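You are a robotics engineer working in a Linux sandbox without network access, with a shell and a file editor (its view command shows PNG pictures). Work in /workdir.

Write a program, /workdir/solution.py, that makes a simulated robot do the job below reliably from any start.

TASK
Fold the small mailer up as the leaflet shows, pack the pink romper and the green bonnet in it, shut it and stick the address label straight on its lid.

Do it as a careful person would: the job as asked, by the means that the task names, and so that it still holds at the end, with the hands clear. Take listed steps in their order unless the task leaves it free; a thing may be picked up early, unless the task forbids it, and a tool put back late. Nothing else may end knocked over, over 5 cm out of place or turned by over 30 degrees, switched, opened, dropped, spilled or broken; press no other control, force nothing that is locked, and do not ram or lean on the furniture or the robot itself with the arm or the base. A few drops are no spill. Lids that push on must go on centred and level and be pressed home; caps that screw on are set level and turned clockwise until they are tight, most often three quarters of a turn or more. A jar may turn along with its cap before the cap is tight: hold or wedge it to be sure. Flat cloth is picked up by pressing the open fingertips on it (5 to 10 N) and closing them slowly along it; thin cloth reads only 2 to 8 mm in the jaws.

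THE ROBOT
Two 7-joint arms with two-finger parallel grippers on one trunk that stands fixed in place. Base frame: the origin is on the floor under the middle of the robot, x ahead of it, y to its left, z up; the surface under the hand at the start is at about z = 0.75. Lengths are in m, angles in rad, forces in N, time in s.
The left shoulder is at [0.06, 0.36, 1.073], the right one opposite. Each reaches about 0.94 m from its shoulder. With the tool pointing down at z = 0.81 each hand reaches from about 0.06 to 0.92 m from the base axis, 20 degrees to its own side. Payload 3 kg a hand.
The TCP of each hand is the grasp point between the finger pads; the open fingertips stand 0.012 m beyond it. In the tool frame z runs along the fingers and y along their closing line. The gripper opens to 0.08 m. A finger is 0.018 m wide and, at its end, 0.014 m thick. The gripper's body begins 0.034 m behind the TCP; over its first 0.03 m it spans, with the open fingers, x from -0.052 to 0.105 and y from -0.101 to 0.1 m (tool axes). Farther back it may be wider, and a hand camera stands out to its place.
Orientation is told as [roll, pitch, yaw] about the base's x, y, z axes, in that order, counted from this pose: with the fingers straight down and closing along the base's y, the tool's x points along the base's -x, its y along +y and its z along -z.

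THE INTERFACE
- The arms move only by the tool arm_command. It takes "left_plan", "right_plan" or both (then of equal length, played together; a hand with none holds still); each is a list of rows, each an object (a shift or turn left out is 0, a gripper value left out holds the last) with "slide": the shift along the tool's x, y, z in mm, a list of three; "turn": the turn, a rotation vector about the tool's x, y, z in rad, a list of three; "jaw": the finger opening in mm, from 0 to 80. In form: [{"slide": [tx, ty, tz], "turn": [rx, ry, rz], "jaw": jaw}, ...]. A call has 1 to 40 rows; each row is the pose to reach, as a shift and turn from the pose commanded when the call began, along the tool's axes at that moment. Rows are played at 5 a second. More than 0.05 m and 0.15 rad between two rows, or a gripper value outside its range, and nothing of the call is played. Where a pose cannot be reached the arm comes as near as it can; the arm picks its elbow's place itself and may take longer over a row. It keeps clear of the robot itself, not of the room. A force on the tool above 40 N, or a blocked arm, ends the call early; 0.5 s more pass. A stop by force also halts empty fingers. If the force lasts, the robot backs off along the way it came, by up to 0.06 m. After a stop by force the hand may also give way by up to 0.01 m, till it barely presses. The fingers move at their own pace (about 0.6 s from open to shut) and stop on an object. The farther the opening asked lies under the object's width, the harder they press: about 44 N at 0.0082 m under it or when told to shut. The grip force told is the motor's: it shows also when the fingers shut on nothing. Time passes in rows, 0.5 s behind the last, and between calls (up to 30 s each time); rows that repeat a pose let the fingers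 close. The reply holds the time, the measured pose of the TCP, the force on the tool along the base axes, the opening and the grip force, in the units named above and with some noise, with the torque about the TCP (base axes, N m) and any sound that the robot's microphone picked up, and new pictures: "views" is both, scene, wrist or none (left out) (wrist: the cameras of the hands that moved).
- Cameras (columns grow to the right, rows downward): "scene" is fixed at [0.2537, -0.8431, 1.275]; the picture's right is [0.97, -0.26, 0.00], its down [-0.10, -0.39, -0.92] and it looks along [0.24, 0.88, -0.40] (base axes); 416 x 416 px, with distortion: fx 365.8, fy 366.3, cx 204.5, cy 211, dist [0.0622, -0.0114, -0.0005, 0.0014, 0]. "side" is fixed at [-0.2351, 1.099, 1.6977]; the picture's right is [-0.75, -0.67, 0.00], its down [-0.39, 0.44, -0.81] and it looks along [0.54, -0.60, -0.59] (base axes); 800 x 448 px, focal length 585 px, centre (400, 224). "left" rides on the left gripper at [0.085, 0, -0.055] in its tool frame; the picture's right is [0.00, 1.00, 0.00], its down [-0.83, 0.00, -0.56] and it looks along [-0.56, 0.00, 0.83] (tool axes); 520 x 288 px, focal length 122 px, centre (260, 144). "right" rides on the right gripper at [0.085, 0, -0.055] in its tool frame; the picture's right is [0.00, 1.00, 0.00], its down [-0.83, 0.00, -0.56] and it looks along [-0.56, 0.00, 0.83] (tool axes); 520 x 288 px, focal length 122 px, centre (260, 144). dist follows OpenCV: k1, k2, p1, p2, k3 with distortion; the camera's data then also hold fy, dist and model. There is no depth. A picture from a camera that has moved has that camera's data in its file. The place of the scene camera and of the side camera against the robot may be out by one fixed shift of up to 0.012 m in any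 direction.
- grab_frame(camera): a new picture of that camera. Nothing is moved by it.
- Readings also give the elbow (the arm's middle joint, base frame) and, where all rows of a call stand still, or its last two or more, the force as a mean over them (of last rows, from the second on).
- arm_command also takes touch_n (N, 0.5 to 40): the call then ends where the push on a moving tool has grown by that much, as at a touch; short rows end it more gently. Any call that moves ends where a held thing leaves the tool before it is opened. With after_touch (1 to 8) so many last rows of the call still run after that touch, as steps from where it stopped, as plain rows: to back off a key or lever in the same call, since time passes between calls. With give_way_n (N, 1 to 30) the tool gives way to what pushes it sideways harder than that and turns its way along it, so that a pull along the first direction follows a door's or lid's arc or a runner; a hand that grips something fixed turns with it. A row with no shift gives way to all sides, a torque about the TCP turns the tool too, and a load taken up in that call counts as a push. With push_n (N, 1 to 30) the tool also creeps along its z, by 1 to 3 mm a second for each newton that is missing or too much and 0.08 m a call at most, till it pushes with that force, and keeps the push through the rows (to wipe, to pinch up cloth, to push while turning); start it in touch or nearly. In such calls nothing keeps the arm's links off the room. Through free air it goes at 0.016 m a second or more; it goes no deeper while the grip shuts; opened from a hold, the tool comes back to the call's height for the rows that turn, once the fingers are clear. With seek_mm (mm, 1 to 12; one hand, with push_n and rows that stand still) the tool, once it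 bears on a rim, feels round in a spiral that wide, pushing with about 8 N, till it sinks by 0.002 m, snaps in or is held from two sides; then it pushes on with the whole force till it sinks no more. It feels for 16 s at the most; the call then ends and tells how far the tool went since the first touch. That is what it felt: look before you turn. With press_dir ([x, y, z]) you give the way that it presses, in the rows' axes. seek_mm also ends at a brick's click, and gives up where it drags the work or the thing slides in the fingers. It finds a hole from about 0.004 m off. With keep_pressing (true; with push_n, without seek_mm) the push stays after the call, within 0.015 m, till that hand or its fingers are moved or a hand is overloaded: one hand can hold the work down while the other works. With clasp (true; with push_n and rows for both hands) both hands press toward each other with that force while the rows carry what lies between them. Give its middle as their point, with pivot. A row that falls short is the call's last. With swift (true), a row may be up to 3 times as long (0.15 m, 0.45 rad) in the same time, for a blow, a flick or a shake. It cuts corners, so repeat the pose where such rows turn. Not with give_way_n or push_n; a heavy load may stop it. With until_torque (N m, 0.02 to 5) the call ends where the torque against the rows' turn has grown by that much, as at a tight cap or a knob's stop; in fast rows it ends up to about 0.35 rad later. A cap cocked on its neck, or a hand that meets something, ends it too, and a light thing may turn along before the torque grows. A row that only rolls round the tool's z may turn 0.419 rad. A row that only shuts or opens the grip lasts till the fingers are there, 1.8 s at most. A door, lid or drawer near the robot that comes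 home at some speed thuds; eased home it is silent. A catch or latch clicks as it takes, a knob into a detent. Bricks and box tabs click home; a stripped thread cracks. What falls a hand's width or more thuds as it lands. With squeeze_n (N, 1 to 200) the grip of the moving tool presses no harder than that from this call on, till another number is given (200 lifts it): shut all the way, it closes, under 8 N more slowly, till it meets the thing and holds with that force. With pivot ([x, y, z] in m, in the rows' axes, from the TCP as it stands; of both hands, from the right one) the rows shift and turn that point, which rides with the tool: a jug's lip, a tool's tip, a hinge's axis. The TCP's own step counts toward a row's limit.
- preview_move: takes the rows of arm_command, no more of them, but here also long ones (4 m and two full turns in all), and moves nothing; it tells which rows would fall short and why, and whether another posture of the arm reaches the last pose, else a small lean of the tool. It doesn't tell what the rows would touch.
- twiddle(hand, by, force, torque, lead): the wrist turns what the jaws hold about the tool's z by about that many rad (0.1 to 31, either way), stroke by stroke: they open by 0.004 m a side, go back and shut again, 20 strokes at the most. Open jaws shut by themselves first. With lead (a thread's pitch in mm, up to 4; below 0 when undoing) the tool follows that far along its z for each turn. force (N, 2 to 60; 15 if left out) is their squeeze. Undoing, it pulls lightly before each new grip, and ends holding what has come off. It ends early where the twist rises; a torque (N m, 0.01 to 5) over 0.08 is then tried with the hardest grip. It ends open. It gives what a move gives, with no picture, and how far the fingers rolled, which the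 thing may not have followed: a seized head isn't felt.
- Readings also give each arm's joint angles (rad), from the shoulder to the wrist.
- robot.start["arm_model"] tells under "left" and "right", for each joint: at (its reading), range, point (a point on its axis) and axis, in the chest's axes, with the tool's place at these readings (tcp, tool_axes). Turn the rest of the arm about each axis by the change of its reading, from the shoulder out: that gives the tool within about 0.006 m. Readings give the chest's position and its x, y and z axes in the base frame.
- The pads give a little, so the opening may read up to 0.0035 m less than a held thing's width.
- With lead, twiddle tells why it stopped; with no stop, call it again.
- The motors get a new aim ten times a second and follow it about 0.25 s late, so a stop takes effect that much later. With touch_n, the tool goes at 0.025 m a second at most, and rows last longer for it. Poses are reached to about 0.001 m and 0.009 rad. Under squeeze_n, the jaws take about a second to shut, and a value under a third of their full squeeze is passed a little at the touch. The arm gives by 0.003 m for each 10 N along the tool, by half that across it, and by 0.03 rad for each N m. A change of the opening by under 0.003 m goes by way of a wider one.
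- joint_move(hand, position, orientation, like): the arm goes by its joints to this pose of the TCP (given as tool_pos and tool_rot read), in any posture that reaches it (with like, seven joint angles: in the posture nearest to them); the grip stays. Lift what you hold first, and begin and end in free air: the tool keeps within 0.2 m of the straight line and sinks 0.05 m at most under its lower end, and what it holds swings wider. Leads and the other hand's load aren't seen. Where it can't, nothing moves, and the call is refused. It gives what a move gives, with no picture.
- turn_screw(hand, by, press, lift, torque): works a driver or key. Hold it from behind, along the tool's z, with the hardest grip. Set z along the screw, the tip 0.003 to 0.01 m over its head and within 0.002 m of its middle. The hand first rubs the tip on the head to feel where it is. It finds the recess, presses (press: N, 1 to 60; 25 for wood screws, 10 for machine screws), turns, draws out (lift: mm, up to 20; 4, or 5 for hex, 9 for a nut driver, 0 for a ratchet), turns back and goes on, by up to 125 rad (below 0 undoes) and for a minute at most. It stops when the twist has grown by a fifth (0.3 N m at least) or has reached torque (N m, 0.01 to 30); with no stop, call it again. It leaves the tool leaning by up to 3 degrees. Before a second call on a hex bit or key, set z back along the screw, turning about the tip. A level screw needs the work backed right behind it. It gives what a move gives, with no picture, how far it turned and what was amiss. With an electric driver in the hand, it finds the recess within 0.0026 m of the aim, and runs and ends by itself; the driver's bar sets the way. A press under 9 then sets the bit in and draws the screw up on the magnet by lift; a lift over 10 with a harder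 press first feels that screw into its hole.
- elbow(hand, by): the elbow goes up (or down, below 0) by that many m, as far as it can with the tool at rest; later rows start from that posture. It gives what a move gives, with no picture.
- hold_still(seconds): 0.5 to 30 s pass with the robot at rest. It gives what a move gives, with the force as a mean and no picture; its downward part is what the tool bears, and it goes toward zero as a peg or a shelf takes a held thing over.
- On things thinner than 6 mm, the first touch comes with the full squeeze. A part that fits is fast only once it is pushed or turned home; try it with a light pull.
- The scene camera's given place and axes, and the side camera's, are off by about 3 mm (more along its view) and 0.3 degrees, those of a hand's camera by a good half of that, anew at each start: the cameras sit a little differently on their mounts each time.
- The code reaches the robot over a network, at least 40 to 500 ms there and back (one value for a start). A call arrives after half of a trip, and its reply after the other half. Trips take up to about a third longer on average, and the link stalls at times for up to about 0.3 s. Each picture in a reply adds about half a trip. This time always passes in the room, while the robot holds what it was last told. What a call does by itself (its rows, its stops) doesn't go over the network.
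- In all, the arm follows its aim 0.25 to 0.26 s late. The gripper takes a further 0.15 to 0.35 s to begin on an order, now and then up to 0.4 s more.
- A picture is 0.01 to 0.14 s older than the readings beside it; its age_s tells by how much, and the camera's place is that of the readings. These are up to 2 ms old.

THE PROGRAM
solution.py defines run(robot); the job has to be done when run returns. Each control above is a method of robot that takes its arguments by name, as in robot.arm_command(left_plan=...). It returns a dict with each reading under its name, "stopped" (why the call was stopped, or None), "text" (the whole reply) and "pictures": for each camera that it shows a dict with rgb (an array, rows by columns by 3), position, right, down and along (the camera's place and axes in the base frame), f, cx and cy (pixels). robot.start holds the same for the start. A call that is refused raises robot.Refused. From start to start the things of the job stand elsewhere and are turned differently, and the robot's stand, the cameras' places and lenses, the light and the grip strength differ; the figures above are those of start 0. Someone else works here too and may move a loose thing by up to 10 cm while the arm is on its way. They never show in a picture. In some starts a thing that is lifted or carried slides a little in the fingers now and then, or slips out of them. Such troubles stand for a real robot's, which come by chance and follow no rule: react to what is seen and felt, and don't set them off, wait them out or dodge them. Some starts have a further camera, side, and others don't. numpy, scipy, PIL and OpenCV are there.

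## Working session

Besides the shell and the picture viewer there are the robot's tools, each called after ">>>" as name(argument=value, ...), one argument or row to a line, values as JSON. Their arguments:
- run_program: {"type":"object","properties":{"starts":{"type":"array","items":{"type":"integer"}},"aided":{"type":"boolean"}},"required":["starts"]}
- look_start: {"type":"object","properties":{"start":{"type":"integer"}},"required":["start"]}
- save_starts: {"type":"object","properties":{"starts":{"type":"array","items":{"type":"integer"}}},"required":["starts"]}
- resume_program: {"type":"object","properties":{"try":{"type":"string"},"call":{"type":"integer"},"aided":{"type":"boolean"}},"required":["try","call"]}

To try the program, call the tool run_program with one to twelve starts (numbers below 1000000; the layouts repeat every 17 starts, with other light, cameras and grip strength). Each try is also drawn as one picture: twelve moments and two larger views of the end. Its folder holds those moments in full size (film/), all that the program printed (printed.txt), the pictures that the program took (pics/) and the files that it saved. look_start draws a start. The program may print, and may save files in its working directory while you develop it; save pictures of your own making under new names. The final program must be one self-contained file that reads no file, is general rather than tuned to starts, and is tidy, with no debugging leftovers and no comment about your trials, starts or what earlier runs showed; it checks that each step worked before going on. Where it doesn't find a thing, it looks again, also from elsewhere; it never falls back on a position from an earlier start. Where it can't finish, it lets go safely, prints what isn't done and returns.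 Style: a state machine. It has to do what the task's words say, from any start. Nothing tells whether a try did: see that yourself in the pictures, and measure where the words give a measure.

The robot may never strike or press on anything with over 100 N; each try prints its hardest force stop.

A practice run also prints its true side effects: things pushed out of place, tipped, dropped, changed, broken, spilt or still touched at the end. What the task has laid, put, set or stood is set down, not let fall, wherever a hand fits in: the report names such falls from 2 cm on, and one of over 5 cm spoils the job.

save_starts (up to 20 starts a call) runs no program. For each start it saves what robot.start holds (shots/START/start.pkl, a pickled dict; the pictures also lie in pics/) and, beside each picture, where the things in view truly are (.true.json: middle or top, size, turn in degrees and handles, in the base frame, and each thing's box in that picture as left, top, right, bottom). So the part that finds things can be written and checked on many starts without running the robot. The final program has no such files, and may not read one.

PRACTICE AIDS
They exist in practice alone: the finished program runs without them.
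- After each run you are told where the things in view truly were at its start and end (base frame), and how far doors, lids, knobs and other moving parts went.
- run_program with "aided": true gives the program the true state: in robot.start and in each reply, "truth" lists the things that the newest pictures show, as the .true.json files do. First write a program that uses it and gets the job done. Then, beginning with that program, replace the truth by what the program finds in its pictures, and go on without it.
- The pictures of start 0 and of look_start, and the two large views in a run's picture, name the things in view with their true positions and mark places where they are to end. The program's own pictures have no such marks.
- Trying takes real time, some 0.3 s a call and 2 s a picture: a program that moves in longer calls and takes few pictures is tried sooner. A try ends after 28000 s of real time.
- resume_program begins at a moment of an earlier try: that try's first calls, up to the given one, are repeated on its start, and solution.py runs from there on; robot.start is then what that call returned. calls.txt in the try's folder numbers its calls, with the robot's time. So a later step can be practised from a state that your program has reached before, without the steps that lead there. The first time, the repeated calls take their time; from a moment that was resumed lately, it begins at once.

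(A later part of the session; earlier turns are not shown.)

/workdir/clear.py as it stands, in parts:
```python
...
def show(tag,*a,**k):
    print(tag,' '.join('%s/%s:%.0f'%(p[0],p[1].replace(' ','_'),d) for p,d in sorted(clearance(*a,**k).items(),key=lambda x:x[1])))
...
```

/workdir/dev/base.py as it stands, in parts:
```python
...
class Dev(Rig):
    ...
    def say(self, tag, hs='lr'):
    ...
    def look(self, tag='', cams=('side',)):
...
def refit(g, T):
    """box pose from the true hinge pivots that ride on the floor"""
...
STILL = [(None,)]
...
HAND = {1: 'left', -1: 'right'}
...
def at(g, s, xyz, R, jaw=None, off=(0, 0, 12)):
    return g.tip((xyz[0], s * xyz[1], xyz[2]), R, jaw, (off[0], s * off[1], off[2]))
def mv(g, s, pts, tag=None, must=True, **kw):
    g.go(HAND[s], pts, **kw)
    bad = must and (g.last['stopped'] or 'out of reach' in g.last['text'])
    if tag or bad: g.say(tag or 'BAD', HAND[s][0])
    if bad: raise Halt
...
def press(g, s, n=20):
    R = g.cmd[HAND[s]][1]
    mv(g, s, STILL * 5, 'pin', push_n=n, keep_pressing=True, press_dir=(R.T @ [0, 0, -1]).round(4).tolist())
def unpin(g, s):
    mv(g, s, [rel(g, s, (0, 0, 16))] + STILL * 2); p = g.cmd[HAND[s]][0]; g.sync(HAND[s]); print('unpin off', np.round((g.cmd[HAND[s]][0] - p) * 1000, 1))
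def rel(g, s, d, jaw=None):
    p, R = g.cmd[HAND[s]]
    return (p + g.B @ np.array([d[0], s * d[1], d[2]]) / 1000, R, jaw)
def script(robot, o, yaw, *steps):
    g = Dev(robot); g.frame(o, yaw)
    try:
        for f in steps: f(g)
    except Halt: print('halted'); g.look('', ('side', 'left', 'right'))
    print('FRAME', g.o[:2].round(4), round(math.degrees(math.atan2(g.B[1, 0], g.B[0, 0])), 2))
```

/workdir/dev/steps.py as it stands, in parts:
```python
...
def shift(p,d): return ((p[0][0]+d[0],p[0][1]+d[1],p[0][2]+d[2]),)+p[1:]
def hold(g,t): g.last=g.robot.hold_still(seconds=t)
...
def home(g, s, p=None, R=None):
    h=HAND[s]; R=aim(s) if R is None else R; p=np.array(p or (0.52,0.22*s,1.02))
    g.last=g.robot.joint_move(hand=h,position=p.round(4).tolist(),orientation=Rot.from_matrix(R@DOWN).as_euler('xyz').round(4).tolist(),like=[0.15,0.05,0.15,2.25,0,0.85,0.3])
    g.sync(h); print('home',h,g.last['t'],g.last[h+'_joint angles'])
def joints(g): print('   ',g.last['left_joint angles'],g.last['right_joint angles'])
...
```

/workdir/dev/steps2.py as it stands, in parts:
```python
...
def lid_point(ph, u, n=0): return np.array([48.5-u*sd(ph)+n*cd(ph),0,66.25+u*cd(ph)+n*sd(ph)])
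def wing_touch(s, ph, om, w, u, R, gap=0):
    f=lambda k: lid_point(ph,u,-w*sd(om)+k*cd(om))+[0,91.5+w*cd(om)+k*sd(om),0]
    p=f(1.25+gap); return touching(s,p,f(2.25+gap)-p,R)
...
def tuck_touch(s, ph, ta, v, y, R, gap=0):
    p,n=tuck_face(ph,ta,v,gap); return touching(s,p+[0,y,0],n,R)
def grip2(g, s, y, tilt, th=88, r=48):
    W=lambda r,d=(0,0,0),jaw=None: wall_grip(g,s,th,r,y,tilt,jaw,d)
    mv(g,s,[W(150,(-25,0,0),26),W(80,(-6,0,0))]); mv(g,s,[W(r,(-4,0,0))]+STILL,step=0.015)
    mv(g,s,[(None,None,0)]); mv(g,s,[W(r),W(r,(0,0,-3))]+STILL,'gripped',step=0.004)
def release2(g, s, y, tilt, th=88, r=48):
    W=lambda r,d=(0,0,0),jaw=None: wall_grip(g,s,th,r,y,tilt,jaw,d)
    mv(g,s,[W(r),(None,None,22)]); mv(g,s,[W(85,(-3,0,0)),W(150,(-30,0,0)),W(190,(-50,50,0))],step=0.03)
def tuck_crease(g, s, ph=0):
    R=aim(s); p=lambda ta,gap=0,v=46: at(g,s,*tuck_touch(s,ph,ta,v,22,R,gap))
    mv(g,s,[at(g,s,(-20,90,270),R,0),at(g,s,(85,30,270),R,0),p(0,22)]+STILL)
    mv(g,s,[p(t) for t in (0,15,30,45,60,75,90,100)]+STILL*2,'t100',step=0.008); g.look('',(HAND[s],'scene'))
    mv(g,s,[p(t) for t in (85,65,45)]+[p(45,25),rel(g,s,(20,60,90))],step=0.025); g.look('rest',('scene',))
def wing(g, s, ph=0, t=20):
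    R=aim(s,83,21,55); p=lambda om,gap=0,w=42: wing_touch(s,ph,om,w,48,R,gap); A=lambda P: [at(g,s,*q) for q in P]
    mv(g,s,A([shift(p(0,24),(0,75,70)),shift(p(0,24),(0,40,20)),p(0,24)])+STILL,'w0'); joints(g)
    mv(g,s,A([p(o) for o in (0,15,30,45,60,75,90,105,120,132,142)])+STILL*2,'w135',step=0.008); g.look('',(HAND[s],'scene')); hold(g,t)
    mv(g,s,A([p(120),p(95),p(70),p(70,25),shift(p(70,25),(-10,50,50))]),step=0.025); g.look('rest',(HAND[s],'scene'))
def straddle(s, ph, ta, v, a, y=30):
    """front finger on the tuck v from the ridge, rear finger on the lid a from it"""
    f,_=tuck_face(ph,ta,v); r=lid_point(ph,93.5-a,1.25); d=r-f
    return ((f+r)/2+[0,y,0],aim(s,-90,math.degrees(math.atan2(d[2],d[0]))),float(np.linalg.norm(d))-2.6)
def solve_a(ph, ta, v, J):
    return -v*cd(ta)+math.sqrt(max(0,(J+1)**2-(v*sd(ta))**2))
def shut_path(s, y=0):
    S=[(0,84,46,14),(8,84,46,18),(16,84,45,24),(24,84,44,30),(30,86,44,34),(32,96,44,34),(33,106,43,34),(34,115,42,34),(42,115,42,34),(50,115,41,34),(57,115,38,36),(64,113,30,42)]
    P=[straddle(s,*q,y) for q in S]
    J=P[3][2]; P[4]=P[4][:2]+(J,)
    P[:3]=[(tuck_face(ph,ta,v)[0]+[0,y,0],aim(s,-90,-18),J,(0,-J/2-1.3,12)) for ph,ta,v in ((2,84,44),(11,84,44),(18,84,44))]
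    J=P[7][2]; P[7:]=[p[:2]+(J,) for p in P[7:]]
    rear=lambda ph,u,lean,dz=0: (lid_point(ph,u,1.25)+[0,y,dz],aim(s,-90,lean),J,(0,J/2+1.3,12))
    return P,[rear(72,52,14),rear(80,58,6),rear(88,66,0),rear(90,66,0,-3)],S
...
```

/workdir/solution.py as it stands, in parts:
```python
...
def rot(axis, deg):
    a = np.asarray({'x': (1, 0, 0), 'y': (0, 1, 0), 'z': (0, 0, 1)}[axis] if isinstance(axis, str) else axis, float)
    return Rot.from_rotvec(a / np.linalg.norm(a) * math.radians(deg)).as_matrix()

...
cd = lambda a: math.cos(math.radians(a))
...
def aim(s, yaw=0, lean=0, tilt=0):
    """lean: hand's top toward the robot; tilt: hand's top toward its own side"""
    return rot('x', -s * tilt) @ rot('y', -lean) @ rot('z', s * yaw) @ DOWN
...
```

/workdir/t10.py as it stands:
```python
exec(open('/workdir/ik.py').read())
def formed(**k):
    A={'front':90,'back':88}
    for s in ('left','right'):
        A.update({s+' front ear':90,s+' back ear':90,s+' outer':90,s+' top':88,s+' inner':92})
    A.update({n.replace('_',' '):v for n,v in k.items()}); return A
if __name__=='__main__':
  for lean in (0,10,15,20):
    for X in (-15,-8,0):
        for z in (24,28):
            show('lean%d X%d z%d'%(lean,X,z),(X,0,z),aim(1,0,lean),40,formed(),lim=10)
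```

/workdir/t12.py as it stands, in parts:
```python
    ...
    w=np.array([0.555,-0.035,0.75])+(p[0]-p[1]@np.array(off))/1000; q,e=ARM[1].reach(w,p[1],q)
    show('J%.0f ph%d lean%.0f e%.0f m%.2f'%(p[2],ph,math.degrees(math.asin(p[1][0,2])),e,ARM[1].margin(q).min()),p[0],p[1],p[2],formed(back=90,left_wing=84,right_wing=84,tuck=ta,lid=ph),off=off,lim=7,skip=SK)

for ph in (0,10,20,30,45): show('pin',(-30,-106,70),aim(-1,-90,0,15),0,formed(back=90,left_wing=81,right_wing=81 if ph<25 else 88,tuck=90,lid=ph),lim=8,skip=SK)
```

```bash
cd /workdir && grep -n -A2 -E "^t100|^w135|^w0" runs/045_start9/printed.txt runs/047_start9/printed.txt | cut -c1-260; cat runs/048_start9/solution.py | sed -n '/^def shut_path/,/^def run/p'; sed -n '240,300p' runs/047_start9/calls.txt | cut -c1-110 | head -70
```

```text
runs/045_start9/printed.txt:40:t100 t=520 l(-2.9 21.9 156.2) F(1.8 0.5 4.2) w0.0 g27
runs/045_start9/printed.txt-41-  LOOK  bw=85 fw=88 liw=92 lwt=88 l=12 riw=96 row=90 rwt=83 tf=90 box[-2.0, 1.0, 1.0] yaw1 tilt0
runs/045_start9/printed.txt-42-  LOOK rest bw=86 fw=88 liw=92 lwt=88 l=1 riw=96 row=90 rwt=83 tf=47 box[-1.0, 1.0, 1.0] yaw0 tilt0
runs/045_start9/printed.txt:43:w0 t=527 l(88.1 138.5 115.5) F(-0.2 -0.0 0.1) w0.0 g27
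runs/045_start9/printed.txt-44-    [-0.04, 0.497, 0.368, 2.089, 1.778, 0.579, 0.257] [0.384, 0.377, 0.138, 2.368, 1.131, 0.34, -2.14]
runs/045_start9/printed.txt:45:w135 t=533 l(7.0 60.2 104.6) F(-0.4 0.6 0.8) w0.0 g27
runs/045_start9/printed.txt-46-  LOOK  fw=88 lfe=89 liw=92 llw=137 lwt=88 rbe=89 rfe=89 riw=96 row=90 rwt=83 box[0.0, 0.0, 2.0] yaw0 tilt0
runs/045_start9/printed.txt-47-  LOOK rest bw=88 fw=88 llw=81 low=90 lwt=88 l=-1 riw=96 row=90 rwt=83 tf=47 box[0.0, 0.0, 2.0] yaw0 tilt0
--
runs/047_start9/printed.txt:2:w0 t=583 r(89.6 -138.1 115.6) F(0.8 0.1 -0.2) w0.0 g30
runs/047_start9/printed.txt-3-    [0.424, 0.501, 0.246, 2.203, 0.019, 0.319, -0.97] [0.068, 0.426, 0.099, 2.169, 1.759, 0.747, 0.262]
runs/047_start9/printed.txt:4:w135 t=589 r(8.8 -60.7 104.6) F(0.2 -0.8 -0.6) w0.0 g30
runs/047_start9/printed.txt-5-  LOOK  fw=88 lfe=89 liw=92 lwt=88 l=-1 rbe=89 rfe=89 riw=96 rlw=136 row=90 rwt=83 box[1.0, 0.0, 1.0] yaw-1 tilt0
runs/047_start9/printed.txt-6-  LOOK rest bw=87 fw=88 lfe=89 liw=92 llw=81 low=90 lwt=88 l=-1 rfe=89 riw=96 rlw=80 box[0.0, -1.0, 2.0] yaw-1 tilt0
def shut_path(s, J=48):
    S=[(0,84,46),(8,84,46),(16,84,45),(24,84,44),(32,86,43),(40,92,42),(44,102,42),(46,112,42),(52,115,42),(58,115,38),(64,112,30)]
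    P=[straddle(s,ph,ta,v,solve_a(ph,ta,v,J)) for ph,ta,v in S]; P=[(p,R,J) for p,R,_ in P]
    rear=lambda ph,u,lean,dz=0: (lid_point(ph,u,1.25)+[0,30,dz],aim(s,-90,lean),J,(0,J/2+1.3,12))
    return P,[rear(72,50,12),rear(80,56,5),rear(88,62,0),rear(90,62,0,-3)]
def shut(g, s=1):
    A=lambda P: [at(g,s,*q) for q in P]; P,Q=shut_path(s); cams=(HAND[s],'scene')
    mv(g,s,A([shift(P[0],(10,30,100)),shift(P[0],(38,0,62))])+STILL*2,'s0'); joints(g)
    mv(g,s,A([shift(P[0],(36,0,30)),shift(P[0],(24,0,12))])+STILL,'s1',step=0.008); g.look('',cams)
    mv(g,s,A([shift(P[0],(10,0,2)),P[0]])+STILL,'p0',step=0.006); g.look('',cams)
    mv(g,s,A(P[1:4])+STILL,'p24',step=0.006); g.look('',cams)
    mv(g,s,A(P[4:6])+STILL,'p40',step=0.006); T=g.look('',cams)
    mv(g,s,A(P[6:9])+STILL,'p52',step=0.006); g.look('',cams)
    mv(g,s,A(P[9:])+STILL,'p64',step=0.006); g.look('',cams); joints(g)
    mv(g,s,A(Q)+STILL*2,'p90',step=0.008); g.look('',cams)
    mv(g,s,[rel(g,s,(0,0,30)),rel(g,s,(0,20,110))],step=0.02); g.look('rest',cams+('side',))
def run(robot):
240 474.6 s arm_command
241 474.8 s grab_frame
242 476.2 s arm_command
243 477.9 s arm_command
244 486.5 s arm_command
245 488.0 s arm_command
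246 489.3 s arm_command
247 489.5 s grab_frame
248 493.4 s arm_command
249 493.6 s grab_frame
250 493.9 s grab_frame
251 496.9 s arm_command
252 497.2 s grab_frame
253 497.5 s grab_frame
254 499.5 s arm_command
255 501.8 s arm_command
256 502.0 s grab_frame
257 504.0 s joint_move
258 504.2 s grab_frame
259 504.5 s grab_frame
260 508.1 s arm_command
261 509.7 s arm_command
262 511.0 s arm_command
263 512.3 s arm_command
264 512.5 s grab_frame
265 515.4 s arm_command
266 519.9 s arm_command
267 520.2 s grab_frame
268 520.5 s grab_frame
269 522.7 s arm_command
270 522.9 s grab_frame
271 527.4 s arm_command
272 533.1 s arm_command
273 533.3 s grab_frame
274 533.6 s grab_frame
275 554.5 s hold_still
276 556.9 s arm_command
277 557.1 s grab_frame
278 557.5 s grab_frame
279 559.1 s arm_command
280 561.5 s arm_command
281 564.8 s joint_move
282 565.0 s grab_frame
283 569.4 s arm_command
284 571.0 s arm_command
285 573.0 s arm_command
286 574.4 s arm_command
287 574.6 s grab_frame
288 578.5 s joint_move
289 582.9 s arm_command
290 588.6 s arm_command
291 588.8 s grab_frame
292 589.1 s grab_frame
293 610.0 s hold_still
294 612.3 s arm_command
295 612.5 s grab_frame
296 612.9 s grab_frame
297 614.5 s arm_command
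298 616.8 s arm_command
299 617.0 s grab_frame
300 619.5 s arm_command
```

```bash
cd /workdir && cat > t14.py <<'E'
exec(open('/workdir/t10.py').read().split("if __name__")[0]); exec(open('dev/steps.py').read()); exec(open('dev/steps2.py').read())
SK=('left front ear','right front ear','left back ear','right back ear')
for R,n in ((aim(1,83,21,55),'83,21,55'),(aim(1,70,28,50),'70,28,50'),(aim(1,60,30,45),'60,30,45')):
  for om in (135,150,160):
    p=wing_touch(1,0,om,42,48,R)
    show('%s om%d'%(n,om),p[0],R,0,formed(left_wing=min(om,150),tuck=47),off=p[3],lim=9,skip=SK)
for y,t in ((64,25),(22,10),(40,10),(30,0)):
  for r in (48,56):
    for ta in (47,72):
      R=rot('y',-2)@aim(1,-90,0,t)
      show('hold y%d t%d r%d ta%d'%(y,t,r,ta),(-48.5-r*cd(88),y+(r-38)*math.tan(math.radians(t)),1.25+r),R,2,formed(left_wing=86,right_wing=86,tuck=ta),off=(0,0,0),lim=6,skip=SK+('front',))
E
python3 t14.py; cat dev/e15.py 2>/dev/null | tail -8; tail -8 runs/047_start9/solution.py
```

```text
83,21,55 om135 tip-/left_wing:3
83,21,55 om150 tip-/left_wing:3 palm/lid:4 palm/tuck:5 palm/left_wing:8
83,21,55 om160 palm/tuck:0 tip-/left_wing:0 palm/lid:0 palm/left_wing:3 tip+/left_wing:6 fin-/left_wing:7
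70,28,50 om135 tip-/left_wing:3 palm/tuck:4
70,28,50 om150 palm/tuck:0 tip-/left_wing:4
70,28,50 om160 palm/tuck:0 tip-/left_wing:0 palm/lid:3 tip+/left_wing:5 palm/left_wing:7 fin-/left_wing:8
60,30,45 om135 palm/tuck:0 tip-/left_wing:3
60,30,45 om150 palm/tuck:0 tip-/left_wing:4
60,30,45 om160 palm/tuck:0 tip-/left_wing:0 palm/lid:6 tip+/left_wing:7 palm/front:8
hold y64 t25 r48 ta47 palm/left_wing:0 palm/lid:0 palm/left_top:4 palm/left_outer:6
hold y64 t25 r48 ta72 palm/left_wing:0 palm/lid:0 palm/left_top:4 palm/left_outer:6
hold y64 t25 r56 ta47 palm/left_wing:0 palm/lid:1
hold y64 t25 r56 ta72 palm/left_wing:0 palm/lid:1
hold y22 t10 r48 ta47 palm/lid:0 palm/tuck:3
hold y22 t10 r48 ta72 palm/lid:0 palm/tuck:1
hold y22 t10 r56 ta47 palm/tuck:0 palm/lid:1
hold y22 t10 r56 ta72 palm/tuck:0 palm/lid:1
hold y40 t10 r48 ta47 palm/lid:0 palm/tuck:3
hold y40 t10 r48 ta72 palm/lid:0 palm/tuck:1
hold y40 t10 r56 ta47 palm/tuck:0 palm/lid:1
hold y40 t10 r56 ta72 palm/tuck:0 palm/lid:1
hold y30 t0 r48 ta47 palm/lid:1 palm/tuck:5
hold y30 t0 r48 ta72 palm/lid:1 palm/tuck:3
hold y30 t0 r56 ta47 palm/tuck:0 palm/lid:1
hold y30 t0 r56 ta72 palm/tuck:0 palm/lid:1
def run(robot):
    script(robot,(0.552,-0.0357),1.1,t)
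def t(g):
    g.jaw['left']=30; g.jaw['right']=30
    pack(g,'pink romper',30); pack(g,'green bonnet',33)
    home(g,1); refit(g,g.look('',('left','scene')))
    grip2(g,-1,64,25); g.look('',('right',)); tuck_crease(g,1); wing(g,1)
    mv(g,s,A(Q)+STILL*2,'p90',step=0.008); g.look('',cams)
    mv(g,s,[rel(g,s,(0,0,30)),rel(g,s,(0,20,110))],step=0.02); g.look('rest',cams+('side',))
def run(robot):
    script(robot,(0.5539,-0.0350),-0.7,t)
def t(g):
    g.jaw['left']=0; g.jaw['right']=0; g.cmd['left']=(g.cmd['left'][0]+[0,0,-0.002],g.cmd['left'][1])
    home(g,-1); wing(g,-1); release2(g,1,22,10); refit(g,g.look('',('left',)))
    shut(g,1)
```

```bash
cd /workdir && cat > t14.py <<'E'
exec(open('/workdir/t10.py').read().split("if __name__")[0]); exec(open('dev/steps.py').read()); exec(open('dev/steps2.py').read())
SK=('left front ear','right front ear','left back ear','right back ear')
for a in ((83,21,55),(83,21,60),(90,15,58)):
 R=aim(1,*a)
 for w,u in ((42,48),(42,40),(32,40),(32,48)):
  for ta in (0,72):
    om=160
    p=wing_touch(1,0,om,w,u,R)
    show('%s w%d u%d ta%d'%(a,w,u,ta),p[0],R,0,formed(left_wing=min(om,150),tuck=ta),off=p[3],lim=9,skip=SK+('left wing',))
for y in (50,60):
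  for l in (0,6):
    show('top y%d l%d'%(y,l),(-48.5,y,66),aim(1,0,l),30,formed(left_wing=86,right_wing=86,tuck=72),lim=15,skip=SK+('front',))
R=aim(1)
for ta in (100,120,135,145):
    p=tuck_touch(1,0,ta,46,22,R); show('tuck %d'%ta,p[0],R,0,formed(tuck=min(ta,135),left_wing=86),off=p[3],lim=12,skip=SK)
E
python3 t14.py
```

```text
(83, 21, 55) w42 u48 ta0 palm/lid:0 palm/tuck:0
(83, 21, 55) w42 u48 ta72 palm/tuck:0 palm/lid:0
(83, 21, 55) w42 u40 ta0 palm/lid:0 palm/tuck:2
(83, 21, 55) w42 u40 ta72 palm/lid:0 palm/tuck:2
(83, 21, 55) w32 u40 ta0 palm/lid:4
(83, 21, 55) w32 u40 ta72 palm/lid:4 palm/tuck:9
(83, 21, 55) w32 u48 ta0 palm/lid:5 palm/tuck:8
(83, 21, 55) w32 u48 ta72 palm/lid:5 palm/tuck:6
(83, 21, 60) w42 u48 ta0 palm/lid:1 palm/tuck:4
(83, 21, 60) w42 u48 ta72 palm/lid:1 palm/tuck:2
(83, 21, 60) w42 u40 ta0 palm/lid:0 palm/tuck:6
(83, 21, 60) w42 u40 ta72 palm/lid:0 palm/tuck:6
(83, 21, 60) w32 u40 ta0 palm/lid:8
(83, 21, 60) w32 u40 ta72 palm/lid:8
(83, 21, 60) w32 u48 ta0 palm/lid:8
(83, 21, 60) w32 u48 ta72 palm/lid:8
(90, 15, 58) w42 u48 ta0 palm/lid:0 palm/tuck:6
(90, 15, 58) w42 u48 ta72 palm/lid:0 palm/tuck:5
(90, 15, 58) w42 u40 ta0 palm/lid:0
(90, 15, 58) w42 u40 ta72 palm/lid:0
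(90, 15, 58) w32 u40 ta0 palm/lid:7
(90, 15, 58) w32 u40 ta72 palm/lid:7
(90, 15, 58) w32 u48 ta0 palm/lid:7
(90, 15, 58) w32 u48 ta72 palm/lid:7
top y50 l0 l7/tuck:5 pilot/tuck:5
top y50 l6 pilot/tuck:11
top y60 l0 l7/tuck:5 pilot/tuck:5 tip+/left_inner:5 tip+/left_top:6 tip+/left_outer:12
top y60 l6 tip+/left_inner:5 tip+/left_top:6 pilot/tuck:11 tip+/left_outer:12
tuck 100 tip+/tuck:0 tip-/tuck:0
tuck 120 tip+/tuck:1 tip-/tuck:1
tuck 135 tip+/tuck:2 tip-/tuck:2
tuck 145 tip+/tuck:0 tip-/tuck:0 fin+/tuck:6 fin-/tuck:6
```

```bash
cd /workdir && python3 - <<'E'
s=open('dev/steps2.py').read()
a=s.index('def tuck_crease'); b=s.index('def straddle')
s=s[:a]+'''def tuck_crease(g, s, ph=0):
    R=aim(s); p=lambda ta,gap=0,v=46,ph=0: at(g,s,*tuck_touch(s,ph,ta,v,22,R,gap))
    mv(g,s,[at(g,s,(-20,90,270),R,0),at(g,s,(85,30,270),R,0),p(0,22)]+STILL)
    mv(g,s,[p(t) for t in (0,15,30,45,60,75,90,100)]+STILL*2,'t100',step=0.008); g.look('',(HAND[s],'scene'))
    mv(g,s,[p(t) for t in (112,124,134,142)]+STILL*2,'t142',step=0.008); g.look('',(HAND[s],'scene'))
    mv(g,s,[p(t) for t in (120,100,80,62)]+[p(62,25),rel(g,s,(20,60,90))],step=0.025); g.look('rest',('scene',))
def wing(g, s, ph=0, t=20):
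    R=aim(s,83,21,55); p=lambda om,gap=0,w=42: wing_touch(s,ph,om,w,46,R,gap); A=lambda P: [at(g,s,*q) for q in P]
    mv(g,s,A([shift(p(0,24),(0,75,70)),shift(p(0,24),(0,40,20)),p(0,24)])+STILL,'w0')
    mv(g,s,A([p(o) for o in (0,15,30,45,60,75,90,105)]+[p(120,0,39),p(132,0,36),p(142,0,34)])+STILL*2,'w142',step=0.008); g.look('',(HAND[s],'scene'))
    for o in (152,162): mv(g,s,A([p(o,0,32)])+STILL*3,'w%d'%o,step=0.004); g.look('',(HAND[s],'scene'))
    hold(g,t); g.say('held')
    mv(g,s,A([p(140,0,34),p(120),p(95),p(70),p(70,25),shift(p(70,25),(-10,50,50))]),step=0.025); g.look('rest',(HAND[s],'scene'))
def edge_pin(g, s):
    R=aim(s,0,5); p=lambda x,z: at(g,s,(x,52,z),R,40)
    mv(g,s,[p(-110,170),p(-90,85),p(-49,76)]+STILL); mv(g,s,[p(-49,66)],step=0.003); press(g,s,14)
def edge_free(g, s):
    unpin(g,s); mv(g,s,[rel(g,s,(-50,0,10)),rel(g,s,(-60,40,110))])
'''+s[b:]
open('dev/steps2.py','w').write(s)
E
cat > dev/e18.py <<'E'
def run(robot):
    script(robot,(0.552,-0.0357),1.1,t)
def t(g):
    g.jaw['left']=30; g.jaw['right']=30
    grip2(g,-1,64,25); g.look('',('right',)); tuck_crease(g,1); wing(g,1)
    release2(g,-1,64,25); home(g,-1); home(g,1); refit(g,g.look('',('left','scene')))
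    edge_pin(g,1); g.look('',('left',)); wing(g,-1); edge_free(g,1); mv(g,-1,[rel(g,-1,(0,90,40))]); refit(g,g.look('',('left','scene')))
E
cat dev/base.py dev/steps.py dev/steps2.py dev/e18.py > solution.py
```

```text
(no output)
```

>>> resume_program(
  try="041_start9",
  call=220,
  aided=true,
)

```text
start 9: the program ran to its end; ended at 570 s after 57 calls; force stops 0; side effects: none; picture: runs/051_start9/film.png
truly, at the start (base frame, m): small mailer middle [0.488, -0.049, 0.751], turned -91.0 degrees; pink romper middle [0.526, 0.274, 0.758], turned 7.0 degrees; small mailer inside top [0.492, -0.049, 0.753], turned -91.0 degrees; green bonnet middle [0.495, 0.393, 0.759], turned 9.0 degrees; address label middle [0.458, -0.452, 0.825], turned -81.0 degrees; small mailer left inner wall middle [0.492, 0.158, 0.751], turned to -0.0 degrees (shut 90.0, open 0.0); small mailer left wall top middle [0.491, 0.123, 0.751], turned to -0.0 degrees (shut 90.0, open 0.0); small mailer left outer wall middle [0.49, 0.087, 0.751], turned to -0.0 degrees (shut 90.0, open 0.0); small mailer left back ear middle [0.57, 0.071, 0.751], turned to 0.0 degrees (shut 90.0, open 0.0); small mailer right back ear middle [0.565, -0.171, 0.751], turned to 0.0 degrees (shut 90.0, open 0.0); small mailer right lid wing middle [0.646, -0.167, 0.751], turned to 0.0 degrees (shut 90.0, open 0.0); small mailer left front ear middle [0.411, 0.074, 0.751], turned to -0.0 degrees (shut 90.0, open 0.0); small mailer right wall top middle [0.485, -0.221, 0.751], turned to -0.0 degrees (shut 90.0, open 0.0); small mailer right inner wall middle [0.484, -0.256, 0.751], turned to -0.0 degrees (shut 90.0, open 0.0); small mailer right outer wall middle [0.485, -0.185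, 0.751], turned to -0.0 degrees (shut 90.0, open 0.0); small mailer left lid wing middle [0.65, 0.064, 0.751], turned to 0.0 degrees (shut 90.0, open 0.0)
truly, at the end (base frame, m): small mailer middle [0.552, -0.035, 0.751], turned -89.0 degrees; pink romper middle [0.526, 0.274, 0.758], turned 7.0 degrees; small mailer inside top [0.556, -0.035, 0.753], turned -89.0 degrees; green bonnet middle [0.495, 0.393, 0.759], turned 9.0 degrees; address label middle [0.458, -0.452, 0.825], turned -81.0 degrees; small mailer left lid wing middle [0.579, 0.059, 0.864], turned to 85.7 degrees (shut 90.0, open 0.0); small mailer tuck flap middle [0.58, -0.035, 0.921], turned to 71.3 degrees (shut 90.0, open 0.0); small mailer left wall top middle [0.55, 0.065, 0.817], turned to 87.5 degrees (shut 90.0, open 0.0); small mailer left front ear middle [0.521, 0.064, 0.783], turned to 89.4 degrees (shut 90.0, open 0.0); small mailer left inner wall middle [0.55, 0.061, 0.785], turned to 91.8 degrees (shut 90.0, open 0.0); small mailer left outer wall middle [0.549, 0.068, 0.784], turned to 89.6 degrees (shut 90.0, open 0.0); small mailer front wall middle [0.502, -0.036, 0.784], turned to 88.2 degrees (shut 90.0, open 0.0); small mailer lid middle [0.605, -0.034, 0.863], turned to -0.7 degrees (shut 90.0, open 0.0); small mailer right lid wing middle [0.583, -0.127, 0.864], turned to 89.5 degrees (shut 90.0, open 0.0); label feeder middle [0.501, -0.445, 0.787], turned -81.0 degrees; small mailer right wall top middle [0.554, -0.136, 0.817], turned to 82.9 degrees (shut 90.0, open 0.0)
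truly, parts that move: small mailer left inner wall turns from 90 (shut) to 0 (open) degrees: -0 at the start, -0 to 91.8 on the way, 91.8 at the end; small mailer left wall top turns from 90 (shut) to 0 (open) degrees: -0 at the start, -0 to 87.9 on the way, 87.5 at the end; small mailer left outer wall turns from 90 (shut) to 0 (open) degrees: -0 at the start, -0 to 89.6 on the way, 89.6 at the end; small mailer left back ear turns from 90 (shut) to 0 (open) degrees: 0 at the start, 0 to 89.4 on the way, 89.4 at the end; small mailer right back ear turns from 90 (shut) to 0 (open) degrees: 0 at the start, 0 to 89.4 on the way, 89.4 at the end; small mailer right lid wing turns from 90 (shut) to 0 (open) degrees: 0 at the start, 0 to 150.3 on the way, 89.5 at the end; small mailer left front ear turns from 90 (shut) to 0 (open) degrees: -0 at the start, -0 to 89.4 on the way, 89.4 at the end; small mailer right wall top turns from 90 (shut) to 0 (open) degrees: -0 at the start, -0 to 83.3 on the way, 82.9 at the end
87 liw=92 lwt=88 l=12 riw=96 row=90 rwt=83 tf=92 box[-1.0, 1.0, 1.0] yaw2 tilt0
t142 t=464 l(8.1 20.8 129.2) F(-5.2 2.1 10.9) w0.1 g27
  LOOK  bw=85 fw=89 lwt=88 l=10 rbe=89 riw=96 row=90 rwt=83 tf=134 box[-1.0, 1.0, 1.0] yaw2 tilt0
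  LOOK rest bw=84 fw=88 lwt=88 rbe=89 riw=96 row=90 rwt=83 tf=72 box[0.0, 1.0, 2.0] yaw2 tilt0
w0 t=472 l(88.0 138.8 112.8) F(0.3 0.2 0.2) w0.1 g26
w142 t=478 l(12.9 67.3 101.3) F(0.5 2.2 -1.7) w0.1 g27
  LOOK  fw=88 liw=92 llw=134 low=90 lwt=88 rbe=89 rfe=89 riw=96 row=90 rwt=83 box[1.0, 1.0, 2.0] yaw1 tilt0
w152 t=480 l(18.2 64.6 103.1) F(-0.7 0.8 -0.2) w0.1 g27
  LOOK  fw=88 liw=92 llw=139 low=90 lwt=88 l=-2 rbe=89 rfe=89 riw=96 row=90 rwt=83 box[1.0, -0.0, 2.0] yaw1 tilt0
w162 t=482 l(23.1 60.9 104.8) F(-0.6 1.3 0.3) w0.1 g27
  LOOK  fw=88 liw=92 llw=144 lwt=88 l=-2 rbe=89 rfe=89 riw=96 row=90 rwt=83 tf=72 box[1.0, -0.0, 2.0] yaw1 tilt0
held t=504 l(23.1 60.8 104.9) F(-1.7 0.7 0.7) w0.1 g26 r(-49.5 -69.2 48.7) F(-0.2 -0.6 6.7) w2.9 g39
  LOOK rest bw=86 fw=88 llw=86 lwt=88 l=-1 rbe=89 riw=96 row=90 rwt=83 tf=71 box[1.0, -0.0, 2.0] yaw1 tilt0
home right 514.8 [0.159, -0.138, 0.136, 2.365, 0.023, 0.913, 0.284]
home left 518.1 [0.091, -0.138, 0.201, 2.365, 0.038, 0.915, 0.264]
  LOOK  liw=92 llw=86 low=90 lwt=88 l=-1 rbe=89 riw=96 row=90 rwt=83 tf=71 box[0.0, 1.0, 1.0] yaw1 tilt0
  frame 0.5520 -0.0350 1.1 n=3
pin t=525 l(-47.2 51.9 66.7) F(-2.9 3.5 13.0) w39.8 g0
  LOOK  bw=86 fw=88 liw=92 llw=86 low=90 lwt=88 l=-1 riw=96 row=90 rwt=83 tf=71 box[0.0, 0.0, 1.0] yaw1 tilt0
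w0 t=529 r(88.4 -138.1 113.6) F(-0.5 0.2 -0.1) w0.1 g30
w142 t=535 r(11.7 -66.0 102.5) F(-1.7 1.2 1.3) w0.1 g31
  LOOK  fw=88 liw=92 llw=86 low=90 lwt=88 riw=96 rlw=139 row=90 rwt=83 tf=71 box[-0.0, -1.0, 1.0] yaw1 tilt0
w152 t=537 r(17.8 -63.9 103.9) F(-0.3 -0.2 -1.5) w0.1 g30
  LOOK  fw=88 lfe=89 liw=92 llw=86 low=90 lwt=88 l=-2 riw=96 rlw=143 row=90 rwt=83 box[-0.0, -1.0, 2.0] yaw1 tilt0
w162 t=540 r(21.7 -60.1 105.5) F(-0.3 -0.4 -1.2) w0.1 g30
  LOOK  fw=88 lfe=89 liw=92 low=90 lwt=88 l=-2 riw=96 rlw=150 row=90 rwt=83 tf=71 box[-0.0, -1.0, 2.0] yaw1 tilt0
held t=561 l(-46.7 51.5 66.8) F(0.2 1.8 13.6) w40.0 g0 r(21.8 -60.2 105.6) F(-0.5 -0.7 -0.5) w0.1 g30
  LOOK rest bw=88 fw=88 liw=92 llw=86 low=90 lwt=88 l=-1 riw=96 rlw=90 rwt=83 tf=71 box[1.0, -1.0, 2.0] yaw1 tilt0
unpin off [-0.8 -0.4 -6.1]
  LOOK  bw=88 fw=88 liw=92 llw=86 low=90 lwt=88 l=-1 rlw=90 rwt=83 tf=71 box[0.0, 0.0, 1.0] yaw1 tilt0
  frame 0.5516 -0.0351 1.4 n=4
FRAME [ 0.5516 -0.0351] 1.37
```

```bash
cd /workdir && python3 - <<'E'
s=open('dev/steps2.py').read()
a=s.index('def shut_path')
s=s[:a]+'''def shut_path(s, J=48, y=0):
    S=[(0,84,46),(8,86,46),(16,90,45),(24,98,44),(32,108,44),(40,116,44),(46,120,44),(52,120,44),(58,118,41),(64,112,32)]
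    P=[straddle(s,ph,ta,v,solve_a(ph,ta,v,J),y) for ph,ta,v in S]; P=[(p,R,J) for p,R,_ in P]
    rear=lambda ph,u,lean,dz=0: (lid_point(ph,u,1.25)+[0,y,dz],aim(s,-90,lean),J,(0,J/2+1.3,12))
    return P,[rear(72,50,12),rear(80,56,5),rear(88,62,0),rear(90,62,0,-3)],S
def shut(g, s=1):
    A=lambda P: [at(g,s,*q) for q in P]; P,Q,_=shut_path(s); cams=(HAND[s],)
    mv(g,s,A([shift(P[0],(-40,30,110)),shift(P[0],(10,0,70)),shift(P[0],(12,0,34))])+STILL*2,'s0'); joints(g)
    mv(g,s,A([shift(P[0],(6,0,8)),P[0]])+STILL,'p0',step=0.006); g.look('',cams)
    mv(g,s,A(P[1:4])+STILL,'p24',step=0.006); g.look('',cams)
    mv(g,s,A(P[4:6])+STILL,'p40',step=0.006); g.look('',cams)
    mv(g,s,A(P[6:8])+STILL,'p52',step=0.006); g.look('',cams)
    mv(g,s,A(P[8:])+STILL,'p64',step=0.006); g.look('',cams); joints(g)
    mv(g,s,A(Q)+STILL*2,'p90',step=0.008); g.look('',cams)
    mv(g,s,[rel(g,s,(0,0,30)),rel(g,s,(0,20,110))],step=0.02); g.look('rest',cams+('side',))
'''
open('dev/steps2.py','w').write(s)
s=open('t12.py').read().replace('left_wing=84,right_wing=84','left_wing=88,right_wing=88').split('for ph in (0,10')[0]
open('t12.py','w').write(s)
E
python3 t12.py
cat > dev/e19.py <<'E'
def run(robot):
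    script(robot,(0.5516,-0.0351),1.37,t)
def t(g):
    g.jaw['left']=40; g.jaw['right']=0
    shut(g,1)
E
cat dev/base.py dev/steps.py dev/steps2.py dev/e19.py > solution.py
```

```text
J48 ph0 lean-22 e0 m1.00 tip+/lid:0 tip-/tuck:0 tip+/tuck:4 fin+/lid:6 fin+/tuck:7
J48 ph8 lean-13 e0 m1.12 tip+/lid:0 tip-/tuck:0 tip+/tuck:5 fin+/lid:6 fin+/tuck:6
J48 ph16 lean-8 e0 m1.18 tip+/lid:0 tip-/tuck:0 fin+/lid:6
J48 ph24 lean-4 e0 m1.19 tip+/lid:0 tip-/tuck:0 fin+/lid:7
J48 ph32 lean0 e0 m1.13 tip+/lid:0 tip-/tuck:0
J48 ph40 lean4 e0 m1.08 tip+/lid:0 tip-/tuck:0 fin-/tuck:7
J48 ph46 lean7 e0 m1.05 tip+/lid:0 tip-/tuck:0 fin-/tuck:5 palm/lid:5 palm/tuck:5
J48 ph52 lean13 e0 m0.99 tip+/lid:0 tip-/tuck:0 fin-/tuck:5 palm/lid:5 palm/tuck:5
J48 ph58 lean16 e0 m0.97 tip+/lid:0 tip-/tuck:0 fin-/tuck:4 tip-/front:5
J48 ph64 lean12 e0 m0.99 tip+/lid:0 tip-/tuck:0 fin-/tuck:3 tip-/front:7
J48 ph72 lean12 e0 m0.97 tip+/lid:0 tip-/tuck:0 tip-/front:6 fin-/tuck:7
J48 ph80 lean5 e0 m1.00 tip+/lid:0
J48 ph88 lean0 e0 m1.03 tip+/lid:0
J48 ph90 lean0 e0 m1.03 tip+/lid:0
```

>>> resume_program(
  try="051_start9",
  call=277,
  aided=true,
)

```text
start 9: the program ran to its end; ended at 592 s after 16 calls; force stops 0; side effects: none; picture: runs/052_start9/film.png
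truly, at the start (base frame, m): small mailer middle [0.488, -0.049, 0.751], turned -91.0 degrees; pink romper middle [0.526, 0.274, 0.758], turned 7.0 degrees; small mailer inside top [0.492, -0.049, 0.753], turned -91.0 degrees; green bonnet middle [0.495, 0.393, 0.759], turned 9.0 degrees; address label middle [0.458, -0.452, 0.825], turned -81.0 degrees; small mailer left inner wall middle [0.492, 0.158, 0.751], turned to -0.0 degrees (shut 90.0, open 0.0); small mailer left wall top middle [0.491, 0.123, 0.751], turned to -0.0 degrees (shut 90.0, open 0.0); small mailer left outer wall middle [0.49, 0.087, 0.751], turned to -0.0 degrees (shut 90.0, open 0.0); small mailer left back ear middle [0.57, 0.071, 0.751], turned to 0.0 degrees (shut 90.0, open 0.0); small mailer right back ear middle [0.565, -0.171, 0.751], turned to 0.0 degrees (shut 90.0, open 0.0); small mailer right lid wing middle [0.646, -0.167, 0.751], turned to 0.0 degrees (shut 90.0, open 0.0); small mailer left front ear middle [0.411, 0.074, 0.751], turned to -0.0 degrees (shut 90.0, open 0.0); small mailer right wall top middle [0.485, -0.221, 0.751], turned to -0.0 degrees (shut 90.0, open 0.0); small mailer right inner wall middle [0.484, -0.256, 0.751], turned to -0.0 degrees (shut 90.0, open 0.0); small mailer right outer wall middle [0.485, -0.185, 0.751], turned to -0.0 degrees (shut 90.0, open 0.0); small mailer left lid wing middle [0.65, 0.064, 0.751], turned to 0.0 degrees (shut 90.0, open 0.0)
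truly, at the end (base frame, m): small mailer middle [0.557, -0.033, 0.751], turned -90.0 degrees; pink romper middle [0.526, 0.274, 0.758], turned 7.0 degrees; small mailer inside top [0.561, -0.033, 0.753], turned -90.0 degrees; green bonnet middle [0.495, 0.393, 0.759], turned 9.0 degrees; address label middle [0.458, -0.452, 0.825], turned -81.0 degrees; small mailer tuck flap middle [0.505, -0.033, 0.869], turned to 56.1 degrees (shut 90.0, open 0.0); small mailer lid middle [0.569, -0.033, 0.847], turned to 48.8 degrees (shut 90.0, open 0.0); small mailer left lid wing middle [0.554, 0.06, 0.828], turned to 88.3 degrees (shut 90.0, open 0.0); small mailer left wall top middle [0.558, 0.067, 0.817], turned to 87.2 degrees (shut 90.0, open 0.0); small mailer front wall middle [0.51, -0.033, 0.784], turned to 91.2 degrees (shut 90.0, open 0.0); small mailer right lid wing middle [0.553, -0.125, 0.828], turned to 89.4 degrees (shut 90.0, open 0.0); small mailer right wall top middle [0.557, -0.133, 0.817], turned to 82.7 degrees (shut 90.0, open 0.0); small mailer left inner wall middle [0.558, 0.063, 0.785], turned to 92.1 degrees (shut 90.0, open 0.0); small mailer back wall middle [0.605, -0.033, 0.784], turned to 91.2 degrees (shut 90.0, open 0.0); small mailer left outer wall middle [0.558, 0.07, 0.784], turned to 89.6 degrees (shut 90.0, open 0.0); small mailer right outer wall middle [0.557, -0.137, 0.784], turned to 89.6 degrees (shut 90.0, open 0.0)
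truly, parts that move: small mailer left inner wall turns from 90 (shut) to 0 (open) degrees: -0 at the start, -0 to 92.1 on the way, 92.1 at the end; small mailer left wall top turns from 90 (shut) to 0 (open) degrees: -0 at the start, -0 to 87.9 on the way, 87.2 at the end; small mailer left outer wall turns from 90 (shut) to 0 (open) degrees: -0 at the start, -0 to 89.6 on the way, 89.6 at the end; small mailer left back ear turns from 90 (shut) to 0 (open) degrees: 0 at the start, 0 to 0 on the way, 0 at the end; small mailer right back ear turns from 90 (shut) to 0 (open) degrees: 0 at the start, 0 to 89.4 on the way, 89.4 at the end; small mailer right lid wing turns from 90 (shut) to 0 (open) degrees: 0 at the start, 0 to 150.3 on the way, 89.4 at the end; small mailer left front ear turns from 90 (shut) to 0 (open) degrees: -0 at the start, -0 to 89.4 on the way, 89.4 at the end; small mailer right wall top turns from 90 (shut) to 0 (open) degrees: -0 at the start, -0 to 83.3 on the way, 82.7 at the end
s0 t=574 l(38.9 1.1 190.6) F(0.1 -0.1 0.7) w47.7 g0
    [0.311, 0.703, 0.363, 1.361, -0.005, 1.417, -0.916] [-0.138, 0.105, -0.026, 2.402, 1.393, 0.986, 0.396]
p0 t=576 l(30.4 1.6 168.2) F(1.2 5.0 23.4) w47.1 g0
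  LOOK  bw=88 fw=88 liw=92 llw=86 low=90 lwt=88 l=1 rlw=90 row=90 rwt=83 tf=73 box[0.0, 0.0, 2.0] yaw1 tilt0
p24 t=580 l(-2.0 0.5 129.5) F(-0.7 -0.4 4.5) w47.8 g0
  LOOK  bw=88 fw=88 lfe=89 liw=92 llw=89 low=90 lwt=88 l=72 rlw=90 rwt=83 tf=72 box[8.0, -1.0, 24.0] yaw1 tilt29
p40 t=582 l(-5.4 0.5 100.5) F(0.1 0.1 0.6) w47.8 g0
  LOOK  bw=85 fw=90 liw=92 llw=89 low=90 lwt=87 l=72 rlw=90 row=90 rwt=83 tf=56 box[44.0, -2.0, 1.0] yaw1 tilt0
p52 t=584 l(-7.3 0.8 86.9) F(-0.6 0.1 0.8) w48.3 g0
  LOOK  bw=88 fw=90 liw=92 llw=89 low=90 lwt=87 l=75 rlw=90 row=90 rwt=83 tf=56 box[45.0, -2.0, 1.0] yaw1 tilt0
p64 t=586 l(-14.1 0.9 81.0) F(0.1 0.4 1.1) w48.3 g0
  LOOK  bw=90 fw=90 liw=92 llw=89 low=90 lwt=87 l=77 rlw=90 row=90 rwt=83 tf=56 box[41.0, -3.0, 2.0] yaw1 tilt0
    [0.557, 0.501, 0.14, 2.059, -0.463, 0.464, -0.469] [-0.138, 0.105, -0.026, 2.402, 1.393, 0.986, 0.396]
p90 t=588 l(-36.0 -0.4 71.3) F(2.5 0.0 13.2) w48.4 g1
  LOOK  bw=91 fw=91 liw=92 llw=89 low=90 lwt=87 l=86 rlw=89 row=90 rwt=83 tf=49 box[22.0, -6.0, 2.0] yaw-4 tilt0
  LOOK rest bw=91 fw=91 liw=92 llw=88 low=90 lwt=87 l=49 rlw=89 row=90 rwt=83 tf=56 box[5.0, 2.0, 1.0] yaw0 tilt0
FRAME [ 0.5516 -0.0351] 1.37
```

```bash
cd /workdir && python3 - <<'E'
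s=open('dev/steps2.py').read()
s=s.replace("shift(P[0],(10,0,70)),shift(P[0],(12,0,34))])","shift(P[0],(14,0,70)),shift(P[0],(19,0,34))])").replace("A([shift(P[0],(6,0,8)),P[0]])","A([shift(P[0],(19,0,6)),shift(P[0],(15,0,-2)),shift(P[0],(4,0,-3))])")
open('dev/steps2.py','w').write(s)
E
cat dev/base.py dev/steps.py dev/steps2.py dev/e19.py > solution.py
```

```text
(no output)
```

>>> resume_program(
  try="051_start9",
  call=277,
  aided=true,
)

```text
start 9: the program ran to its end; ended at 593 s after 16 calls; force stops 0; side effects: none; picture: runs/053_start9/film.png
truly, at the start (base frame, m): small mailer middle [0.488, -0.049, 0.751], turned -91.0 degrees; pink romper middle [0.526, 0.274, 0.758], turned 7.0 degrees; small mailer inside top [0.492, -0.049, 0.753], turned -91.0 degrees; green bonnet middle [0.495, 0.393, 0.759], turned 9.0 degrees; address label middle [0.458, -0.452, 0.825], turned -81.0 degrees; small mailer left inner wall middle [0.492, 0.158, 0.751], turned to -0.0 degrees (shut 90.0, open 0.0); small mailer left wall top middle [0.491, 0.123, 0.751], turned to -0.0 degrees (shut 90.0, open 0.0); small mailer left outer wall middle [0.49, 0.087, 0.751], turned to -0.0 degrees (shut 90.0, open 0.0); small mailer left back ear middle [0.57, 0.071, 0.751], turned to 0.0 degrees (shut 90.0, open 0.0); small mailer right back ear middle [0.565, -0.171, 0.751], turned to 0.0 degrees (shut 90.0, open 0.0); small mailer right lid wing middle [0.646, -0.167, 0.751], turned to 0.0 degrees (shut 90.0, open 0.0); small mailer left front ear middle [0.411, 0.074, 0.751], turned to -0.0 degrees (shut 90.0, open 0.0); small mailer right wall top middle [0.485, -0.221, 0.751], turned to -0.0 degrees (shut 90.0, open 0.0); small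 mailer right inner wall middle [0.484, -0.256, 0.751], turned to -0.0 degrees (shut 90.0, open 0.0); small mailer right outer wall middle [0.485, -0.185, 0.751], turned to -0.0 degrees (shut 90.0, open 0.0); small mailer left lid wing middle [0.65, 0.064, 0.751], turned to 0.0 degrees (shut 90.0, open 0.0)
truly, at the end (base frame, m): small mailer middle [0.534, -0.033, 0.751], turned -90.0 degrees; pink romper middle [0.526, 0.274, 0.758], turned 7.0 degrees; small mailer inside top [0.538, -0.033, 0.753], turned -90.0 degrees; green bonnet middle [0.495, 0.393, 0.759], turned 9.0 degrees; address label middle [0.458, -0.452, 0.825], turned -81.0 degrees; small mailer tuck flap middle [0.494, -0.033, 0.876], turned to 74.9 degrees (shut 90.0, open 0.0); small mailer lid middle [0.551, -0.033, 0.852], turned to 38.8 degrees (shut 90.0, open 0.0); small mailer left lid wing middle [0.532, 0.06, 0.837], turned to 88.0 degrees (shut 90.0, open 0.0); small mailer left wall top middle [0.533, 0.067, 0.817], turned to 87.1 degrees (shut 90.0, open 0.0); small mailer right lid wing middle [0.534, -0.125, 0.837], turned to 89.4 degrees (shut 90.0, open 0.0); small mailer front wall middle [0.483, -0.034, 0.784], turned to 86.4 degrees (shut 90.0, open 0.0); small mailer back wall middle [0.582, -0.033, 0.784], turned to 91.2 degrees (shut 90.0, open 0.0); small mailer right wall top middle [0.534, -0.133, 0.817], turned to 82.6 degrees (shut 90.0, open 0.0); small mailer left inner wall middle [0.533, 0.063, 0.785], turned to 92.2 degrees (shut 90.0, open 0.0); small mailer left outer wall middle [0.533, 0.07, 0.784], turned to 89.6 degrees (shut 90.0, open 0.0); small mailer right outer wall middle [0.534, -0.137, 0.784], turned to 89.6 degrees (shut 90.0, open 0.0)
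truly, parts that move: small mailer left inner wall turns from 90 (shut) to 0 (open) degrees: -0 at the start, -0 to 92.2 on the way, 92.2 at the end; small mailer left wall top turns from 90 (shut) to 0 (open) degrees: -0 at the start, -0 to 87.5 on the way, 87.1 at the end; small mailer left outer wall turns from 90 (shut) to 0 (open) degrees: -0 at the start, -0 to 89.6 on the way, 89.6 at the end; small mailer left back ear turns from 90 (shut) to 0 (open) degrees: 0 at the start, 0 to 89.4 on the way, 89.4 at the end; small mailer right back ear turns from 90 (shut) to 0 (open) degrees: 0 at the start, 0 to 0 on the way, 0 at the end; small mailer right lid wing turns from 90 (shut) to 0 (open) degrees: 0 at the start, 0 to 89.5 on the way, 89.4 at the end; small mailer left front ear turns from 90 (shut) to 0 (open) degrees: -0 at the start, -0 to 89.4 on the way, 89.4 at the end; small mailer right wall top turns from 90 (shut) to 0 (open) degrees: -0 at the start, -0 to 82.9 on the way, 82.6 at the end
s0 t=574 l(46.0 1.2 190.3) F(-0.0 -0.1 0.5) w47.7 g0
    [0.312, 0.728, 0.36, 1.321, -0.01, 1.435, -0.92] [-0.138, 0.105, -0.026, 2.402, 1.393, 0.986, 0.396]
p0 t=577 l(30.8 1.1 154.0) F(0.6 0.7 1.9) w47.7 g0
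  LOOK  bw=88 fw=88 lbe=89 liw=92 llw=86 low=90 lwt=88 l=5 rlw=90 rwt=83 tf=85 box[-2.0, 0.0, 1.0] yaw1 tilt0
p24 t=580 l(-1.5 0.8 128.9) F(0.9 -0.2 3.0) w48.4 g1
  LOOK  bw=91 fw=88 lfe=89 liw=92 llw=86 lwt=87 l=14 rlw=90 row=90 rwt=83 tf=112 box[-10.0, -1.0, 1.0] yaw1 tilt0
p40 t=582 l(-4.0 -0.6 110.8) F(-2.0 2.5 21.1) w47.5 g0
  LOOK  bw=91 fw=88 liw=92 llw=86 lwt=87 l=15 riw=97 rlw=89 row=90 rwt=83 tf=133 box[-27.0, -2.0, 5.0] yaw2 tilt5
p52 t=585 l(-7.2 -0.7 91.9) F(-0.2 0.0 10.2) w47.8 g4
  LOOK  bw=91 fw=88 lfe=89 liw=92 llw=88 lwt=87 l=46 riw=97 rlw=89 rwt=83 tf=124 box[-4.0, -2.0, 3.0] yaw1 tilt1
p64 t=588 l(-13.3 0.4 83.2) F(0.5 0.3 3.8) w47.6 g3
  LOOK  bw=91 fw=88 lfe=89 liw=92 llw=88 low=90 lwt=87 l=54 rlw=89 rwt=83 tf=124 box[-7.0, -1.0, 1.0] yaw2 tilt0
    [0.553, 0.497, 0.141, 2.061, -0.463, 0.463, -0.469] [-0.138, 0.105, -0.026, 2.402, 1.393, 0.986, 0.396]
p90 t=590 l(-35.9 -1.3 77.0) F(-2.0 3.5 23.2) w53.0 g19
  LOOK  bw=91 fw=88 lfe=89 liw=92 llw=89 low=90 lwt=87 l=73 rlw=89 rwt=83 tf=111 box[-20.0, -2.0, 2.0] yaw2 tilt0
  LOOK rest bw=91 fw=86 lfe=89 liw=92 llw=88 low=90 lwt=87 l=39 rlw=89 rwt=83 tf=75 box[-18.0, 3.0, 1.0] yaw0 tilt0
FRAME [ 0.5516 -0.0351] 1.37
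```

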